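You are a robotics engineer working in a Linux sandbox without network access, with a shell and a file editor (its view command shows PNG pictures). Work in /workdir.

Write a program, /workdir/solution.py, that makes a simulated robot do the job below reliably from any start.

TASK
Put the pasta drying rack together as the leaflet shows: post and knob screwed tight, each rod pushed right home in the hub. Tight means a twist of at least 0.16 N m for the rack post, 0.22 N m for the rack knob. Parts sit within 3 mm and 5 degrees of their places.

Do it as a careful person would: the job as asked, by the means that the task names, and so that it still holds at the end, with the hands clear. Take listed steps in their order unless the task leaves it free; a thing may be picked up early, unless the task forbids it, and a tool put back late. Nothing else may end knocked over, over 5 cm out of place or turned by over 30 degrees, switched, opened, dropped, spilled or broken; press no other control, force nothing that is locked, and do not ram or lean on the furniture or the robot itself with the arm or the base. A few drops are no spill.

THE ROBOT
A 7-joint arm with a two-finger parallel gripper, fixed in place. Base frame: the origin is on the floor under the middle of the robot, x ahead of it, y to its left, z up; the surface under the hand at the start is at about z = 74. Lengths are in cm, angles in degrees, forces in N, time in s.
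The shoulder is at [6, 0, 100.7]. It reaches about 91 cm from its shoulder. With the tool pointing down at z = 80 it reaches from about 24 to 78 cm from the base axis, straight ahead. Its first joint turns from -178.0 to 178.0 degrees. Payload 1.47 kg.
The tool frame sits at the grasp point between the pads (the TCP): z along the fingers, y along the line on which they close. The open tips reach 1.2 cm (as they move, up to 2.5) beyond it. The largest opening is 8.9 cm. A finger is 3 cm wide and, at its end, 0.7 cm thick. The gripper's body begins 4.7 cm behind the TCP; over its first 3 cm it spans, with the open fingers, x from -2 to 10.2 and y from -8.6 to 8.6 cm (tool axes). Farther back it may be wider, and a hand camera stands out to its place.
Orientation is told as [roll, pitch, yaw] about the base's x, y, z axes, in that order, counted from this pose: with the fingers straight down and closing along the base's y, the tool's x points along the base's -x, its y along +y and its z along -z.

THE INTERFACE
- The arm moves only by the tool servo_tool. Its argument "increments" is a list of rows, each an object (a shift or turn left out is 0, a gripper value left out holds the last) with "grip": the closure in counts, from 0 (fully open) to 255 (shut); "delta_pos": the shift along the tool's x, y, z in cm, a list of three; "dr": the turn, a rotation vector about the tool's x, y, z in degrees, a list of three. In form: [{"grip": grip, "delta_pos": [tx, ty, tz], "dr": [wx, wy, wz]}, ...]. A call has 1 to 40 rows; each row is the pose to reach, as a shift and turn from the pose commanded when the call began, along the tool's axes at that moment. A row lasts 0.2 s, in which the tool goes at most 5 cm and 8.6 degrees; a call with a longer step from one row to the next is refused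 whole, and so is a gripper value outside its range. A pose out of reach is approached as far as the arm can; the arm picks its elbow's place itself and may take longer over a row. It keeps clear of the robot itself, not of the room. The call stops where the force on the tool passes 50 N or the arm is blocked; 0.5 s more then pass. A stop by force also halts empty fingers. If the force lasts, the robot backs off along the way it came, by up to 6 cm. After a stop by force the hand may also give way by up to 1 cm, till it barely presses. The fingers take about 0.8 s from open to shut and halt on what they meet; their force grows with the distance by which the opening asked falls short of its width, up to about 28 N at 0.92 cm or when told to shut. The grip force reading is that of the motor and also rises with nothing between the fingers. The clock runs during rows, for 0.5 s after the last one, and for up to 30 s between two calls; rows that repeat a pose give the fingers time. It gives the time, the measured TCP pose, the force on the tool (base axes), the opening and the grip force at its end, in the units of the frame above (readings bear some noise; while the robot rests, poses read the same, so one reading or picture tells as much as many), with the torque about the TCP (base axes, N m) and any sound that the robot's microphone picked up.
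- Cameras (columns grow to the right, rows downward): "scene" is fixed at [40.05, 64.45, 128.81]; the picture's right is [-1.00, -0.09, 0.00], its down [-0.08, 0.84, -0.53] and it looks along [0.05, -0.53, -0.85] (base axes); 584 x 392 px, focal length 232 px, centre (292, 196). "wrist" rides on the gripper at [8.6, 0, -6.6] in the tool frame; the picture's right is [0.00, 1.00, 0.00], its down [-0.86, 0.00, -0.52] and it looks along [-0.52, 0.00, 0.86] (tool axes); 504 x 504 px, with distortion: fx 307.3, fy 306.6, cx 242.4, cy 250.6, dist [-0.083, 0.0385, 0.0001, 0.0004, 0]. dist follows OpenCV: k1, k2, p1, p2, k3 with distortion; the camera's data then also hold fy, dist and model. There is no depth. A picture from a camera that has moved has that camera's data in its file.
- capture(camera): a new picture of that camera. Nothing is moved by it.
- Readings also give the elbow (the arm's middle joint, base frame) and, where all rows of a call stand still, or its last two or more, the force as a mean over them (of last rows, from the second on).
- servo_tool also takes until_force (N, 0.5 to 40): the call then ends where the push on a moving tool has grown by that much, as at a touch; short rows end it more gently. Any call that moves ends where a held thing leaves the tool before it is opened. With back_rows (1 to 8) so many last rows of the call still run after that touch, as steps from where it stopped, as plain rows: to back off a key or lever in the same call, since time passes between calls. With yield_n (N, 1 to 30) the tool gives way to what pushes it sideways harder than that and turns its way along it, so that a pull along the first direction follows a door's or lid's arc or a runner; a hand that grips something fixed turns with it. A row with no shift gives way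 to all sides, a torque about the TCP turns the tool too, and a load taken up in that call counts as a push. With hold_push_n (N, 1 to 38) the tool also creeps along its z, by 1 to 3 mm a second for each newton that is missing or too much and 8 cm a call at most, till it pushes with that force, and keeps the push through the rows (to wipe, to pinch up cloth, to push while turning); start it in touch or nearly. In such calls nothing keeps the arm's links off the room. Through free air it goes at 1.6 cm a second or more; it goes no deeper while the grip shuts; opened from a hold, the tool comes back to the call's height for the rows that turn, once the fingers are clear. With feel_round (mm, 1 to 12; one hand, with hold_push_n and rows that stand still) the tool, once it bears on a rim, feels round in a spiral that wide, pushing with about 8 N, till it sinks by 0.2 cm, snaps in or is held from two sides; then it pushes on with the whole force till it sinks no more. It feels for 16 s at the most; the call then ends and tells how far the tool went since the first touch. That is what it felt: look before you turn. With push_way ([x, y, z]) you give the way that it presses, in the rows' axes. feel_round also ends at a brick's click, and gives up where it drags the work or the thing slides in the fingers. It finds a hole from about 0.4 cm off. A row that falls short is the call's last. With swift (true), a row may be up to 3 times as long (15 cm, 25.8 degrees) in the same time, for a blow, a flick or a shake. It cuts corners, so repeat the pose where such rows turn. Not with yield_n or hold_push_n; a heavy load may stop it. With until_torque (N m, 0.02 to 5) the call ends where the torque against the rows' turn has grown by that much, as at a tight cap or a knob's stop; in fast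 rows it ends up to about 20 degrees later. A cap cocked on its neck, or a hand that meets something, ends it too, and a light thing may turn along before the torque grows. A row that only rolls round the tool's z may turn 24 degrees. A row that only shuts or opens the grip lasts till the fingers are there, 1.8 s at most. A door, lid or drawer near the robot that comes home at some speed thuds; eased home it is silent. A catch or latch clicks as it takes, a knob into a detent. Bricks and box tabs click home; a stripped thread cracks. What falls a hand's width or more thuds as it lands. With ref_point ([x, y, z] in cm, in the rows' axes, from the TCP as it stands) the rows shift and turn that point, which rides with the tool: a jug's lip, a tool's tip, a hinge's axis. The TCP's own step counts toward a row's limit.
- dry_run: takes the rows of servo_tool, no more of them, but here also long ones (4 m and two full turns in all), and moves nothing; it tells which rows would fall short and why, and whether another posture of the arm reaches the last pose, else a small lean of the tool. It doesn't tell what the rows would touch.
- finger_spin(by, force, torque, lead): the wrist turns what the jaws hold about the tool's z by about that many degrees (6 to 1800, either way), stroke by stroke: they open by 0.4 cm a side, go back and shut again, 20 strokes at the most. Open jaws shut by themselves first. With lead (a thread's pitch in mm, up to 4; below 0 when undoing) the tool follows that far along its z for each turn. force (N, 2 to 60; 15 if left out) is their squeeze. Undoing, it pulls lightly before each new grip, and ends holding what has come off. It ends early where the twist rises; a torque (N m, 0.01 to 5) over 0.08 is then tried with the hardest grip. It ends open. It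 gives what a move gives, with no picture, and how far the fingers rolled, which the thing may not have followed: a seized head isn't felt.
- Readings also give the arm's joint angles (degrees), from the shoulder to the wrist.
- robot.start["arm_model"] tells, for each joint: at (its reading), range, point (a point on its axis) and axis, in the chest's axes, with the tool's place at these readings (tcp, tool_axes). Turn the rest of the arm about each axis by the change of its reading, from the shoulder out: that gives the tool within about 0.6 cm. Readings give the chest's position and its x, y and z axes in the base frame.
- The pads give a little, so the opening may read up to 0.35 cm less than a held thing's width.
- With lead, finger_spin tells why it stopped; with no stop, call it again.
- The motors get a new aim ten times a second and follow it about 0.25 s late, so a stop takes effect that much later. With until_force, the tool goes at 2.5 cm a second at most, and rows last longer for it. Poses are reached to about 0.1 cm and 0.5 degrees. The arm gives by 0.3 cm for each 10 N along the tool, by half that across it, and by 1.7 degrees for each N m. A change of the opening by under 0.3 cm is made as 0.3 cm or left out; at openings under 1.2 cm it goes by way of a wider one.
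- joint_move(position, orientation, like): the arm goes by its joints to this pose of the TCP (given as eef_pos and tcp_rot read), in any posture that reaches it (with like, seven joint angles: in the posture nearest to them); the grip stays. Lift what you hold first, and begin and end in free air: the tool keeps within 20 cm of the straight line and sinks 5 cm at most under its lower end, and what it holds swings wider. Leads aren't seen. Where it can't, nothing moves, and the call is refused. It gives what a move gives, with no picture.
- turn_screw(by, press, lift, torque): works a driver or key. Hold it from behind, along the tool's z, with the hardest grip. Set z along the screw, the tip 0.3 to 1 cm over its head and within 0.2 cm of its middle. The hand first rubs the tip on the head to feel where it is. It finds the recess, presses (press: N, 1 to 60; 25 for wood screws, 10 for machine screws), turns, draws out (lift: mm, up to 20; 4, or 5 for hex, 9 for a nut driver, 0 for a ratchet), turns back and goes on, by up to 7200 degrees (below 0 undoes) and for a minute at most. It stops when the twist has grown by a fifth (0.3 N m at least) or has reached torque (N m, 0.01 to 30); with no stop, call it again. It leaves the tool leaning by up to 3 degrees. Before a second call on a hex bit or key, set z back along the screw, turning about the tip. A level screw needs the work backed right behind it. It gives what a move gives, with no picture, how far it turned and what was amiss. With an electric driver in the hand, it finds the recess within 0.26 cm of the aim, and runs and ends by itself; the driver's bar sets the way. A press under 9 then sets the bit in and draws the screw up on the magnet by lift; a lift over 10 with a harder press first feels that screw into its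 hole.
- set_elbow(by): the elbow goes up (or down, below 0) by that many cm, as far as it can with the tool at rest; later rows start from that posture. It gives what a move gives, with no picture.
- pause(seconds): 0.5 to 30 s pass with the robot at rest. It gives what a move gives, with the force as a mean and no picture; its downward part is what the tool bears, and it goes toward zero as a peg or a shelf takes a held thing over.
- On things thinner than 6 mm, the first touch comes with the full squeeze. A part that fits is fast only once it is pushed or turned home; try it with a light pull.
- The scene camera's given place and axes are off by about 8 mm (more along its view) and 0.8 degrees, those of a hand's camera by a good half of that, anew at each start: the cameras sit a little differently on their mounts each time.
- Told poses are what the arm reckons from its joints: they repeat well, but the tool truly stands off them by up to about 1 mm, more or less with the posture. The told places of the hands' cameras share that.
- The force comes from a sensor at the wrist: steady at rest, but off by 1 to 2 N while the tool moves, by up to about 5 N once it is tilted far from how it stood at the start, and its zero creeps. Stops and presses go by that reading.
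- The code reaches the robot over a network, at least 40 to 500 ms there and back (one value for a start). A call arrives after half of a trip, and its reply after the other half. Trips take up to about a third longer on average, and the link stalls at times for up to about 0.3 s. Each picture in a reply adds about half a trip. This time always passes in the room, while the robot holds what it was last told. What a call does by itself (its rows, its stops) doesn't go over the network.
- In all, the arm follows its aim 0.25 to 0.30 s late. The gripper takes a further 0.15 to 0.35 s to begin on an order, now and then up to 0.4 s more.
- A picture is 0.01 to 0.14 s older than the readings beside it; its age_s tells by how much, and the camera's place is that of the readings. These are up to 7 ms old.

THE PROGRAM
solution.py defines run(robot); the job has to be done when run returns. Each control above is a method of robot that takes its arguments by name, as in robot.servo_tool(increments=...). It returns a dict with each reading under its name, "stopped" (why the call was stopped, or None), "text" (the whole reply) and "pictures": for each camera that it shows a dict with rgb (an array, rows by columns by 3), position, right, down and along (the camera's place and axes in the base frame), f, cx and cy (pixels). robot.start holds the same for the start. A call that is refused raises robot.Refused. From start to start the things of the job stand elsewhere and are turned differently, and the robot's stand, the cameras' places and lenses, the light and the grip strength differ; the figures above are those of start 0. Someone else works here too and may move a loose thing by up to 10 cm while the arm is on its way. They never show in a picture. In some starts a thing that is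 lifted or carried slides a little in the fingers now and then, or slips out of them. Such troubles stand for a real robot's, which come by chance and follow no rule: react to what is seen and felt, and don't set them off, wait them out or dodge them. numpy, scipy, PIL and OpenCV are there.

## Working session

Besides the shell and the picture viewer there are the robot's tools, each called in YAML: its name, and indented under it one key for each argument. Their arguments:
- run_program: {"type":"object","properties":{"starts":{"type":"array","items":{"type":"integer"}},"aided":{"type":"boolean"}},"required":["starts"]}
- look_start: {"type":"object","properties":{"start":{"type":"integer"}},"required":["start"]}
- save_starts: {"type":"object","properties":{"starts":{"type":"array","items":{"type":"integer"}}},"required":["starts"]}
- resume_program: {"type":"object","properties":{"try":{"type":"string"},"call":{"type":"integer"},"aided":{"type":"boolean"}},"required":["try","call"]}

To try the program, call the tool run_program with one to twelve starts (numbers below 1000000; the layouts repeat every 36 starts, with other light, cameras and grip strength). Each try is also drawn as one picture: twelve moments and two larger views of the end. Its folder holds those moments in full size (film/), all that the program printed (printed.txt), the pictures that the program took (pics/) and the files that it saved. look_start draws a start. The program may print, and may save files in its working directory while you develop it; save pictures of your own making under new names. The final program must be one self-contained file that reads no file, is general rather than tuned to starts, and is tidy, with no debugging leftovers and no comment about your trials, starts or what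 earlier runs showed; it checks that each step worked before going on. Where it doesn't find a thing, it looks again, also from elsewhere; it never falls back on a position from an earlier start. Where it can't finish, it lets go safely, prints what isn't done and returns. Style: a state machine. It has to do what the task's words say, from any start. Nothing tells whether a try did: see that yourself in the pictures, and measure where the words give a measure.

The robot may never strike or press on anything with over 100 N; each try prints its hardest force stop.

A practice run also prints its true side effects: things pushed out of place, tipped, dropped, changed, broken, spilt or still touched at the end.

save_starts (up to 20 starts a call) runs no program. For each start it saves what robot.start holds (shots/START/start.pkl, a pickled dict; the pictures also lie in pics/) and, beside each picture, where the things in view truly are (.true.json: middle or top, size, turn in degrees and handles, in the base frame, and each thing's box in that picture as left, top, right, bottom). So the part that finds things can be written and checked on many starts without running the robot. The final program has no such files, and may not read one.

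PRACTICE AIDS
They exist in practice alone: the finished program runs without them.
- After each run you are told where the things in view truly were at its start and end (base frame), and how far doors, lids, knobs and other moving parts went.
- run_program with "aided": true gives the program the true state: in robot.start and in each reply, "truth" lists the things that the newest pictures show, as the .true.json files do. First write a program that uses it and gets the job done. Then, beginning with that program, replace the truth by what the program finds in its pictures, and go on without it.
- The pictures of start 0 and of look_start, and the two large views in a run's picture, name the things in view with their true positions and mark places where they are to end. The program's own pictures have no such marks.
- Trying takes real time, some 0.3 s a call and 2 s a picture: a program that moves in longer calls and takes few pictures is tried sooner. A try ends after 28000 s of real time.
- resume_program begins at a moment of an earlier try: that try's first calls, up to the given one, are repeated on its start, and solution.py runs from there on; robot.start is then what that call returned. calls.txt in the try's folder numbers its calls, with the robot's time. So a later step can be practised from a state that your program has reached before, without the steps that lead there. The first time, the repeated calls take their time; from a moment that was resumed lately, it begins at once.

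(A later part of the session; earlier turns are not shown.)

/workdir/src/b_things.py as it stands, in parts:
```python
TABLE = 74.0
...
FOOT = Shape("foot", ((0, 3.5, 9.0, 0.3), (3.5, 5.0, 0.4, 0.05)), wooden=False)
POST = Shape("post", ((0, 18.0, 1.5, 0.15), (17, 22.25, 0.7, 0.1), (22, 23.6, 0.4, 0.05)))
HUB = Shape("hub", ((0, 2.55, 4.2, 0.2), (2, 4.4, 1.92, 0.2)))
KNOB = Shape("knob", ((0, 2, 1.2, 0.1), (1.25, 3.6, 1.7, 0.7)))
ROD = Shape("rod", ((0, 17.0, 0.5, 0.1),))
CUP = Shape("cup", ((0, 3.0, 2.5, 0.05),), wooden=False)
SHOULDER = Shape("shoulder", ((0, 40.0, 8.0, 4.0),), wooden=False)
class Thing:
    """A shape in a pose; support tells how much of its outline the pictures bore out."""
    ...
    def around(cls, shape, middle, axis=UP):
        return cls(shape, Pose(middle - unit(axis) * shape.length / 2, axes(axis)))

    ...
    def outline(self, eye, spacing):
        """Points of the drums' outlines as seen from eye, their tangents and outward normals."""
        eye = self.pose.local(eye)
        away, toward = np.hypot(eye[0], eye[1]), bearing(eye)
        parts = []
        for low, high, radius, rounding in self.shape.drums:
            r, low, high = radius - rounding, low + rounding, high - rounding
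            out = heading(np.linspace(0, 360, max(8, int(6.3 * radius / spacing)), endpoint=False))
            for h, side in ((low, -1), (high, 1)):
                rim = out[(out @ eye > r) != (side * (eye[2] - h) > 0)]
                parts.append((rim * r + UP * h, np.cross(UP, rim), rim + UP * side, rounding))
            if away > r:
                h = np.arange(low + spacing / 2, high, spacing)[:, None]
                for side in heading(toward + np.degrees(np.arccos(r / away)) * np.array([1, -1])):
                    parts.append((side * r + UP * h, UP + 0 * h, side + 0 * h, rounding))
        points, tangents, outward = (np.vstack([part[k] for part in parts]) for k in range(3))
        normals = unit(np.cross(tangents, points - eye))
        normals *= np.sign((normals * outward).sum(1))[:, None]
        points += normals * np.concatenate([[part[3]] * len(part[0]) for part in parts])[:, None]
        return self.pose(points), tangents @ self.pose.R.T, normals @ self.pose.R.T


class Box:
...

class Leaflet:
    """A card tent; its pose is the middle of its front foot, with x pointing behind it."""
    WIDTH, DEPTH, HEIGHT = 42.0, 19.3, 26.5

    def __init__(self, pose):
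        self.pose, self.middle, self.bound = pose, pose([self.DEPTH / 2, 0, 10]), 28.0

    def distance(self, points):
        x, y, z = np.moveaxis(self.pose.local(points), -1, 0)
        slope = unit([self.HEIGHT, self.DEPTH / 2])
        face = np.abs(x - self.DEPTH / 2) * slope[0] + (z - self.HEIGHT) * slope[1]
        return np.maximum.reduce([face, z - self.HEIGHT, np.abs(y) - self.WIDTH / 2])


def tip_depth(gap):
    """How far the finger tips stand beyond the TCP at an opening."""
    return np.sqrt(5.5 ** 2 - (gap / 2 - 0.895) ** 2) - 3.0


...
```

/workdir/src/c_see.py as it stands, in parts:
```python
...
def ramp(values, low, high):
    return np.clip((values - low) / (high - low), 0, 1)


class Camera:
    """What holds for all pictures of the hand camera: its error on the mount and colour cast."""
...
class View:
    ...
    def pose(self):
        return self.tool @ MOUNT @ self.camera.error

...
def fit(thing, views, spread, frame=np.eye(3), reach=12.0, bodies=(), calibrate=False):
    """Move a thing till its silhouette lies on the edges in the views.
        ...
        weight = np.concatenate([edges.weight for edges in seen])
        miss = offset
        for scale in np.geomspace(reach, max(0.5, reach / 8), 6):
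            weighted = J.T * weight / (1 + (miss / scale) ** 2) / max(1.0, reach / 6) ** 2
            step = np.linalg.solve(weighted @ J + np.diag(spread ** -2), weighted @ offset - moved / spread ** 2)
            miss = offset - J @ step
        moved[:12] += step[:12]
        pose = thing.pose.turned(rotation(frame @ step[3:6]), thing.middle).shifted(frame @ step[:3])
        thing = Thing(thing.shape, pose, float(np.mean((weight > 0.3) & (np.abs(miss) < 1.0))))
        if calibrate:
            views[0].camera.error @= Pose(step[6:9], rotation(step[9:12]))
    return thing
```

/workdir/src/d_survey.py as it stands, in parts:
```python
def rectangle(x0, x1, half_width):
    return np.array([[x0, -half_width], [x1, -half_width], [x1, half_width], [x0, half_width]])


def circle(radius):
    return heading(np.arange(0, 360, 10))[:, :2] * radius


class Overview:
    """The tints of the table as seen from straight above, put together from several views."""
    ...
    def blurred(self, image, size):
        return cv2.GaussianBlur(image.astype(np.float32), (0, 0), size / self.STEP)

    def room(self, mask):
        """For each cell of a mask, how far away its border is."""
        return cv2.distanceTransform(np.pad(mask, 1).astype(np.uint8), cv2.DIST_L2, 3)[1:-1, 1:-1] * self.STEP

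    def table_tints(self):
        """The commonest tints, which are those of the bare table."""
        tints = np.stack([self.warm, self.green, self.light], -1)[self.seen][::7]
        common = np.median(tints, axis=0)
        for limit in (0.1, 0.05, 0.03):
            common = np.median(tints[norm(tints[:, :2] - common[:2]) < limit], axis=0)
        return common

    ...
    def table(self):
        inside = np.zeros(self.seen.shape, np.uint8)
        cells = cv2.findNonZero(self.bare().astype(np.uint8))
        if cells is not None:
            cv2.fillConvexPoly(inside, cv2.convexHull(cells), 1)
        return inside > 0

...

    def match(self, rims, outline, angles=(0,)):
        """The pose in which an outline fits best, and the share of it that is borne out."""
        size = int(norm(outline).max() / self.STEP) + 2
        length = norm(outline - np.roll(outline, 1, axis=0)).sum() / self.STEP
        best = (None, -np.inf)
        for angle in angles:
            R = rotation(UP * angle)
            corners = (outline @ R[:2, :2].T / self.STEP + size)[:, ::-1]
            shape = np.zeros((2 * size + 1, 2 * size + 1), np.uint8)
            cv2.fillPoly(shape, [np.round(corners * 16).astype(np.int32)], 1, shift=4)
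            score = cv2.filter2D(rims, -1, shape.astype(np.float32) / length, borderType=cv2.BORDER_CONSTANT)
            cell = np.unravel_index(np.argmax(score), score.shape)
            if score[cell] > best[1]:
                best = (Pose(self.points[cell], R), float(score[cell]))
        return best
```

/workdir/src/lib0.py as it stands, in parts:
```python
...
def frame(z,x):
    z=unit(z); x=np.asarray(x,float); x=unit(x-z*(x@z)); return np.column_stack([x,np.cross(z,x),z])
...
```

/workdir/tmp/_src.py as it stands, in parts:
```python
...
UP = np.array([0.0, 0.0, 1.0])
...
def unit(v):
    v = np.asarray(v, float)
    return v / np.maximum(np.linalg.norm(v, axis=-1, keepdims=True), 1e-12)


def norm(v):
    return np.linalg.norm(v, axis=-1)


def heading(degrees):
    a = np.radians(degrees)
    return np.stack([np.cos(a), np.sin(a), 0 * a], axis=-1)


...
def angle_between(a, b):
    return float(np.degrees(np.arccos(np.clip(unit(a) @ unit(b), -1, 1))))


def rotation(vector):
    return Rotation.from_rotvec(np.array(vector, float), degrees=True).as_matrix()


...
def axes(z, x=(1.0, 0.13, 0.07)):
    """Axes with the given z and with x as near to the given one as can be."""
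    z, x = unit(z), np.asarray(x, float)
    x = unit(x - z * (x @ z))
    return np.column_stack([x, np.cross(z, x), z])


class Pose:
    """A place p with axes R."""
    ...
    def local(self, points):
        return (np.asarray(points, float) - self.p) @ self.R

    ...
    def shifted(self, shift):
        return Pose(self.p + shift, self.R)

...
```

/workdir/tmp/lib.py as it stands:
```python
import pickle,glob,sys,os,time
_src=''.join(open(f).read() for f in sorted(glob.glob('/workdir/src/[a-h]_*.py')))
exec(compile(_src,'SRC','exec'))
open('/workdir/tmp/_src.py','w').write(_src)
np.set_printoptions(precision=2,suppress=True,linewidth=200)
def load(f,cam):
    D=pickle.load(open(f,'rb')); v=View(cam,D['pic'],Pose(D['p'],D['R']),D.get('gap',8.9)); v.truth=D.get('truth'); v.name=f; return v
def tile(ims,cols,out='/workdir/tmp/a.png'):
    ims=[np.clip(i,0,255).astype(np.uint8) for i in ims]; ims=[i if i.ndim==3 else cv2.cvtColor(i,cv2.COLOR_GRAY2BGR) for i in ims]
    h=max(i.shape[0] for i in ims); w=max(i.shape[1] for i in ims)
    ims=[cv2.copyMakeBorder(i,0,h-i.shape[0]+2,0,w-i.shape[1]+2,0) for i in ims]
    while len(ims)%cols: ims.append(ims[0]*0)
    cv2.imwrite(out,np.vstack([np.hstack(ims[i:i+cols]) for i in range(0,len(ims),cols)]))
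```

View /workdir/tmp/a.png

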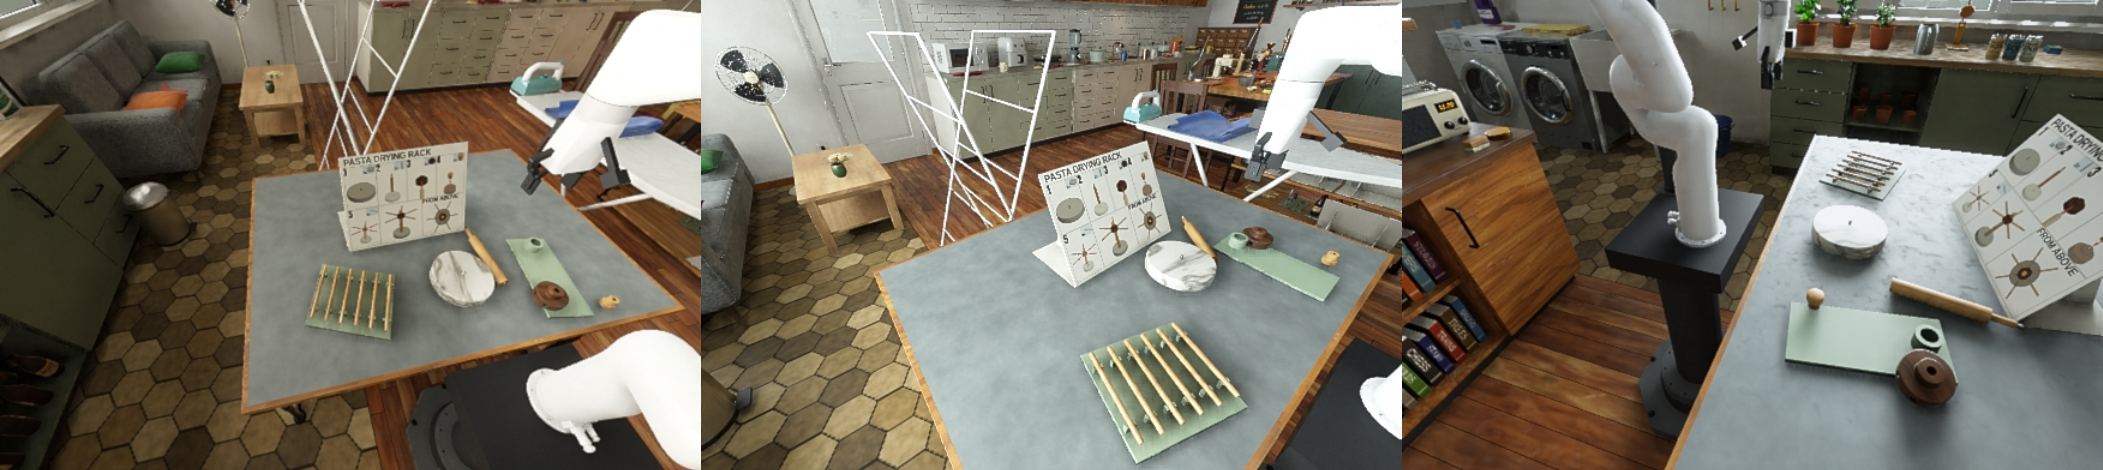

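```bash
cd /workdir && python3 - <<'E'
import re
s=open('src/b_things.py').read()
a=s.index('class Leaflet:'); b=s.index('def tip_depth')
s=s[:a]+'''class Leaflet:
    """A card on an easel; its pose is the middle of its lower edge, with x pointing behind it."""
    WIDTH, DEPTH, HEIGHT, LEAN = 42.0, 19.3, 26.5, 29.0

    def __init__(self, pose):
        self.pose, self.middle, self.bound = pose, pose([10, 0, 12]), 27.0

    def distance(self, points):
        x, y, z = np.moveaxis(self.pose.local(points), -1, 0)
        cos, sin, _ = heading(self.LEAN)
        sides = [z * sin - x * cos, x - self.DEPTH, z - self.HEIGHT, np.abs(y) - self.WIDTH / 2]
        return np.maximum.reduce(sides) - 0.6


'''+s[b:]
open('src/b_things.py','w').write(s)

s=open('src/d_survey.py').read()
a=s.index('    def match(self')
s=s[:a]+'''    def matches(self, rims, outline, angles=(0,)):
        """For each cell: how much of an outline is borne out there at best, and at which angle."""
        size = int(norm(outline).max() / self.STEP) + 2
        length = norm(outline - np.roll(outline, 1, axis=0)).sum() / self.STEP
        scores, turns = np.zeros_like(rims), np.zeros_like(rims)
        for angle in angles:
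            corners = (outline @ rotation(UP * angle)[:2, :2].T / self.STEP + size)[:, ::-1]
            shape = np.zeros((2 * size + 1, 2 * size + 1), np.uint8)
            cv2.fillPoly(shape, [np.round(corners * 16).astype(np.int32)], 1, shift=4)
            score = cv2.filter2D(rims, -1, shape.astype(np.float32) / length, borderType=cv2.BORDER_CONSTANT)
            turns[score > scores] = angle
            scores = np.maximum(scores, score)
        return scores, turns

    def best(self, matches, least, taken=()):
        """The pose of the best match that lies in none of the things taken, if it is good enough."""
        scores, turns = matches
        cells = np.argwhere(scores > least)
        for thing in taken:
            cells = cells[thing.distance(self.points[tuple(cells.T)] * [1, 1, 0] + UP * thing.middle[2]) > 0.45]
        if not len(cells):
            return None
        cell = tuple(cells[np.argmax(scores[tuple(cells.T)])])
        return Pose(self.points[cell], rotation(UP * turns[cell]))

    def cell(self, point):
        index = np.round((point[:2] - self.CORNER) / self.STEP).astype(int)
        return tuple(np.clip(index, 0, np.array(self.seen.shape) - 1))

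    def paleness(self):
        return np.minimum(self.warm, 0.1) - 1.5 * self.green + 0.3 * self.light


POST_OUTLINE = np.array([[-11.8, -1.5], [6.2, -1.5], [6.2, -0.7], [10.5, -0.7],
                         [10.5, 0.7], [6.2, 0.7], [6.2, 1.5], [-11.8, 1.5]])
SEATS = {POST: 3.57, HUB: 21.57, KNOB: 25.97}
HOLE_HEIGHT, HOLE_RADIUS, HOLE_END = 22.87, 0.6, 1.4


class Scene:
    """What is known of the things on the table."""

    def __init__(self, shoulder):
        self.robot = Thing(SHOULDER, Pose(shoulder - UP * 32))
        self.foot = self.leaflet = self.overview = None
        self.stands, self.loose = [], []
        self.stack = []
        self.hole_bearing = 0.0
        self.filled = set()

    def home(self, shape, hole=0):
        """A part in its place on the rack."""
        base = self.foot.pose.p
        if shape is not ROD:
            return Thing(shape, Pose(base + UP * SEATS[shape]))
        out = heading(self.hole_bearing + 60 * hole)
        return Thing(ROD, Pose(base + UP * HOLE_HEIGHT + out * HOLE_END, axes(out, UP)))

    def rack(self):
        return [self.home(shape) for shape in self.stack] + [self.home(ROD, hole) for hole in self.filled]

    def bodies(self, but=None):
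        bodies = [self.robot, self.leaflet, self.foot, *self.stands, *self.loose, *self.rack()]
        return [body for body in bodies if body is not None and body is not but]

    def tall(self):
        return [body for body in (self.leaflet, *self.rack()) if body is not None]

    def read_surroundings(self, views):
        """Find the table, the leaflet, the boards and the foot."""
        warm, green, light = Overview(views, TABLE).table_tints()
        views[0].camera.cast += light + np.array([warm - green, 0, -warm - 2 * green]) * 2 / 3
        low = self.overview = Overview(views, TABLE + 0.6, self.rack())
        self.top = low.room(~low.table()) < 0.7

        rims = low.rims(low.paleness(), 0.05, self.top)
        found = low.best(low.matches(rims, rectangle(0, 8, Leaflet.WIDTH / 2), range(-50, 51, 2)), 0.42)
        if found:
            self.leaflet = Leaflet(found.shifted(-0.6 * UP))

        rims = low.rims(low.green + 0.2 * low.light, 0.03, self.top)
        self.stands = []
        board = low.best(low.matches(rims, rectangle(-10, 10, 11.5), range(0, 180, 2)), 0.55)
        if board:
            self.stands += [Box(board, (-10, -11.5, -1), (10, 11.5, 0.3))]
            self.stands += [Box(board, (x - 0.5, -11, 0), (x + 0.5, 11, 2.0)) for x in (-5.5, 5.5)]
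        board = low.best(low.matches(rims, rectangle(-14, 14, 6.5), range(0, 180, 2)), 0.55, self.stands[:1])
        if board:
            green = low.blurred(low.green, 1.0)
            end = max(board([[10, 0, 0.3], [-10, 0, 0.3]]), key=lambda point: green[low.cell(point)])
            cup = fit(Thing(CUP, Pose(end)), views, [0.4, 0.4, 0.01, 0.01, 0.01, 0.01], reach=5)
            self.stands += [Box(board, (-14.1, -6.6, -1), (14.1, 6.6, 0.3)), cup]

        high = Overview(views, TABLE + 3.4, [self.leaflet] if self.leaflet else [])
        found = high.best(high.matches(high.rims(high.paleness(), 0.05, self.top), circle(FOOT.radius)), 0.6)
        if found:
            self.foot = fit(Thing(FOOT, Pose(found.p - 3.4 * UP)), views, ON_TABLE, bodies=self.rack())
        return found is not None

    def read_parts(self, views):
        """Find the parts that aren't on the rack yet."""
        over = Overview(views, TABLE + 2.4, self.tall())
        light = over.rims(ramp(over.warm, 0.03, 0.25), 0.3, self.top)
        dark = over.rims(ramp(over.warm, 0.15, 0.35) * ramp(-over.green, -0.05, 0), 0.4, self.top)
        self.loose = []
        for shape, rims, outline, angles in ((HUB, dark, circle(HUB.radius), [0]),
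                                             (POST, light, POST_OUTLINE, range(0, 360, 4)),
                                             (ROD, light, rectangle(-8.5, 8.5, 0.5), range(0, 180, 3)),
                                             (KNOB, light, circle(KNOB.radius), [0])):
            missing = 6 - len(self.filled) if shape is ROD else int(shape not in self.stack)
            matches = over.matches(rims, outline, angles if missing else [])
            for _ in range(missing):
                found = over.best(matches, 0.3 if shape is HUB else 0.56, self.loose)
                if found:
                    guess = Thing.around(shape, found.p, found.x if len(angles) > 1 else UP)
                    self.loose.append(identify(guess, views, self.tall()))
'''
open('src/d_survey.py','w').write(s)

s=open('src/c_see.py').read()
s=s.replace('''        thing = Thing(thing.shape, pose, float(np.mean((weight > 0.3) & (np.abs(miss) < 1.0))))
''','''        borne = (weight > 0.3) & (np.abs(miss) < 1.0)
        ends = np.abs(unit(J[:, :3] @ frame.T) @ pose.z) > 0.5
        support = borne.mean()
        if thing.shape.length > 4 * thing.shape.radius and ends.any():
            support = 0.6 * support + 0.4 * borne[ends].mean()
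        thing = Thing(thing.shape, pose, float(support))
''')
s+='''

ON_TABLE = [1.0, 1.0, 0.01, 0.01, 0.01, 0.01]
ANYHOW = [1.0, 1.0, 1.0, 8.0, 8.0, 8.0]
GOOD, FAIR = 0.8, 0.55


def track(thing, views, spread, frame=np.eye(3), reach=12.0, bodies=()):
    """Like fit, but where that fails it begins anew from places further off."""
    best = fit(thing, views, spread, frame, reach, bodies)
    shifts = [thing.pose.z * along for along in (1, -1, 2, -2, 3, -3)]
    shifts += [*(frame * np.minimum(spread[:3], 1.0)).T, *(-frame * np.minimum(spread[:3], 1.0)).T]
    for shift in shifts:
        if best.support < GOOD and 0.3 < norm(shift) and norm(shift @ frame / spread[:3]) < 3.5:
            other = fit(Thing(thing.shape, thing.pose.shifted(shift)), views, spread, frame, reach, bodies)
            best = other if other.support > best.support + 0.05 else best
    return best


def identify(thing, views, bodies=()):
    """Find how a thing lies, from its rough place: upright, upside down or on its side."""
    best = fit(thing, views, ANYHOW, bodies=bodies)
    if thing.shape in (ROD, POST):
        return best if best.support > GOOD else track(best, views, ANYHOW, bodies=bodies)
    for axis in (UP, -UP, *heading(np.arange(0, 360, 45)), *(heading(np.arange(0, 360, 60)) - UP)):
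        if best.support < 0.9:
            other = fit(Thing.around(thing.shape, thing.middle, axis), views, [1, 1, 1, 15, 15, 15], bodies=bodies)
            best = other if other.support > best.support else best
    return best
'''
open('src/c_see.py','w').write(s)
s=open('src/b_things.py').read()
s=s.replace("max(8, int(6.3 * radius / spacing))","max(24, int(6.3 * radius / spacing))")
open('src/b_things.py','w').write(s)
E
cat > tmp/o5.py <<'E'
exec(open('/workdir/tmp/lib.py').read())
NAME={'post':'rack post','hub':'rack hub','knob':'rack knob','rod':'drying rod','foot':'marble foot'}
for s in (3,5,6,7,8,9,14,16,18,21,23,30):
    t0=time.time()
    cam=Camera(); vs=[load(f'runs/014_start{s}/s{i}.pkl',cam) for i in range(4)]
    sc=Scene(np.array([6,0,100.7])); sc.read_surroundings(vs); t1=time.time(); 
    sc.foot=fit(sc.foot,vs,ON_TABLE,calibrate=True)
    sc.read_parts(vs)
    tr=[t for v in vs for t in v.truth]
    out=''
    for t in [sc.foot]+sc.loose:
        c=min((x for x in tr if x['name']==NAME[t.shape.name]),key=lambda x:norm(t.middle-x['centre']))
        e=t.middle-c['centre']
        out+=' %s %.2f'%(t.shape.name[0],t.support)+('(%.1f)'%norm(e) if t.shape is ROD else '%s/%d:%d'%(np.round(e,1),angle_between(t.pose.z,UP),c['tilt']))
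    print(s,'%.1f %.1f'%(t1-t0,time.time()-t1),len(sc.stands),out)
E
python3 tmp/o5.py
```

```text
3 2.5 3.4 5  f 0.98[0.8 0.1 0. ]/0:0 h 1.00[ 0.7 -0.1 -0.2]/1:0 p 0.78[0.7 0.  0. ]/90:90 r 0.84(0.9) r 0.90(0.8) r 0.88(1.0) r 0.86(1.1) r 0.82(1.1) r 0.85(1.0) k 0.85[ 0.7  0.  -0.1]/4:0
5 2.3 2.5 5  f 0.96[ 0.  -0.3  0. ]/0:0 h 0.96[ 0.  -0.2 -0.2]/2:0 p 0.90[ 0.1 -0.2 -0.1]/90:90 r 1.00(0.3) r 1.00(0.4) r 0.98(0.3) r 0.99(0.2) r 0.99(0.4) r 1.00(0.2) k 0.81[-0.1 -0.2 -0.2]/4:0
6 2.5 3.0 5  f 0.78[ 0.3  0.3 -0. ]/0:0 h 0.88[ 0.2 -0.  -0.3]/8:11 p 0.83[ 0.4 -0.  -0.5]/90:90 r 0.97(1.2) r 0.95(1.2) r 0.93(0.9) r 0.97(0.9) r 0.96(0.9) r 0.93(1.1) k 0.80[ 0.3  0.1 -0.5]/0:0
7 1.9 2.7 5  f 0.99[ 0.3  0.1 -0. ]/0:0 h 0.92[ 0.2  0.  -0.2]/2:0 p 0.69[ 0.6  0.2 -0.6]/93:90 r 0.98(0.6) r 0.90(0.5) r 0.85(0.6) r 0.94(0.6) r 0.80(0.6) r 0.89(0.5) k 0.86[0.3 0.1 0.1]/179:180
8 1.7 2.4 5  f 1.00[ 0.5 -0.3  0. ]/0:0 h 0.95[ 0.4 -0.4 -0.2]/3:0 p 0.77[ 0.4 -0.3 -0.1]/90:90 r 0.84(0.6) r 0.95(0.8) r 0.90(0.6) r 0.92(0.8) r 0.87(0.6) r 0.89(0.6) k 0.86[ 0.4 -0.4 -0.1]/83:75
9 1.7 2.4 5  f 0.98[-0.   0.3  0. ]/0:0 h 0.91[ 0.   0.3 -0.2]/3:0 p 0.75[-0.1  0.3  0.2]/89:90 r 0.90(0.4) r 0.92(0.5) r 0.94(0.4) r 0.96(0.4) r 0.91(0.4) r 0.97(0.5) k 0.84[ 0.   0.2 -0.1]/2:0
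14 1.9 3.2 5  f 0.98[-0.  -0.4 -0. ]/0:0 h 0.91[-0.2 -0.4 -1.7]/179:0 p 0.76[ 0.  -0.6 -0.2]/89:90 r 0.99(0.6) r 0.94(0.5) r 0.89(0.5) r 0.91(0.5) r 0.92(0.6) r 0.95(0.4) k 0.87[-0.1 -0.4  0.3]/178:180
16 2.1 3.8 5  f 0.98[0.7 0.1 0. ]/0:0 h 0.89[ 0.6 -0.2 -0.4]/8:10 p 0.79[ 0.8  0.  -0.1]/90:90 r 0.95(0.9) r 0.85(0.7) r 0.97(1.0) r 0.89(0.9) r 0.91(0.9) r 0.88(0.8) k 0.86[ 0.7 -0.  -0.2]/0:0
18 2.3 2.3 5  f 1.00[-0.   0.1 -0. ]/0:0 h 0.94[-0.1  0.  -0.1]/2:0 p 0.85[-0.1  0.1 -0. ]/90:90 r 0.99(0.3) r 0.95(0.3) r 0.85(0.2) r 0.90(0.3) r 0.91(0.2) r 0.83(0.2) k 0.80[0.6 0.2 0.5]/5:180
21 2.2 3.2 5  f 0.95[ 0.1  0.1 -0. ]/0:0 h 0.96[ 0.1  0.1 -0. ]/0:0 p 0.74[0.2 0.1 0.1]/90:90 r 0.91(0.5) r 0.91(0.6) r 0.95(0.5) r 0.91(0.5) r 0.91(0.5) r 0.88(0.6) k 0.75[ 0.1  0.2 -0.2]/0:0
23 2.3 4.1 5  f 0.98[ 0.5  0.4 -0. ]/0:0 h 0.85[ 0.4  0.3 -2.1]/178:0 p 0.78[ 0.5  0.3 -0.3]/91:90 r 0.96(0.6) r 0.83(0.7) r 0.90(0.6) r 0.82(0.8) r 0.84(0.7) r 0.78(0.7) k 0.88[0.6 0.4 0.6]/172:180
30 2.2 2.9 5  f 0.99[ 0.1  0.  -0. ]/0:0 h 0.98[ 0.1 -0.1 -0.3]/0:0 p 0.81[ 0.1  0.  -0.3]/90:90 r 0.87(0.2) r 0.90(0.4) r 0.80(0.2) r 0.87(0.3) r 0.86(0.3) r 0.93(0.5) k 0.85[ 0.1  0.1 -0.1]/1:0
```

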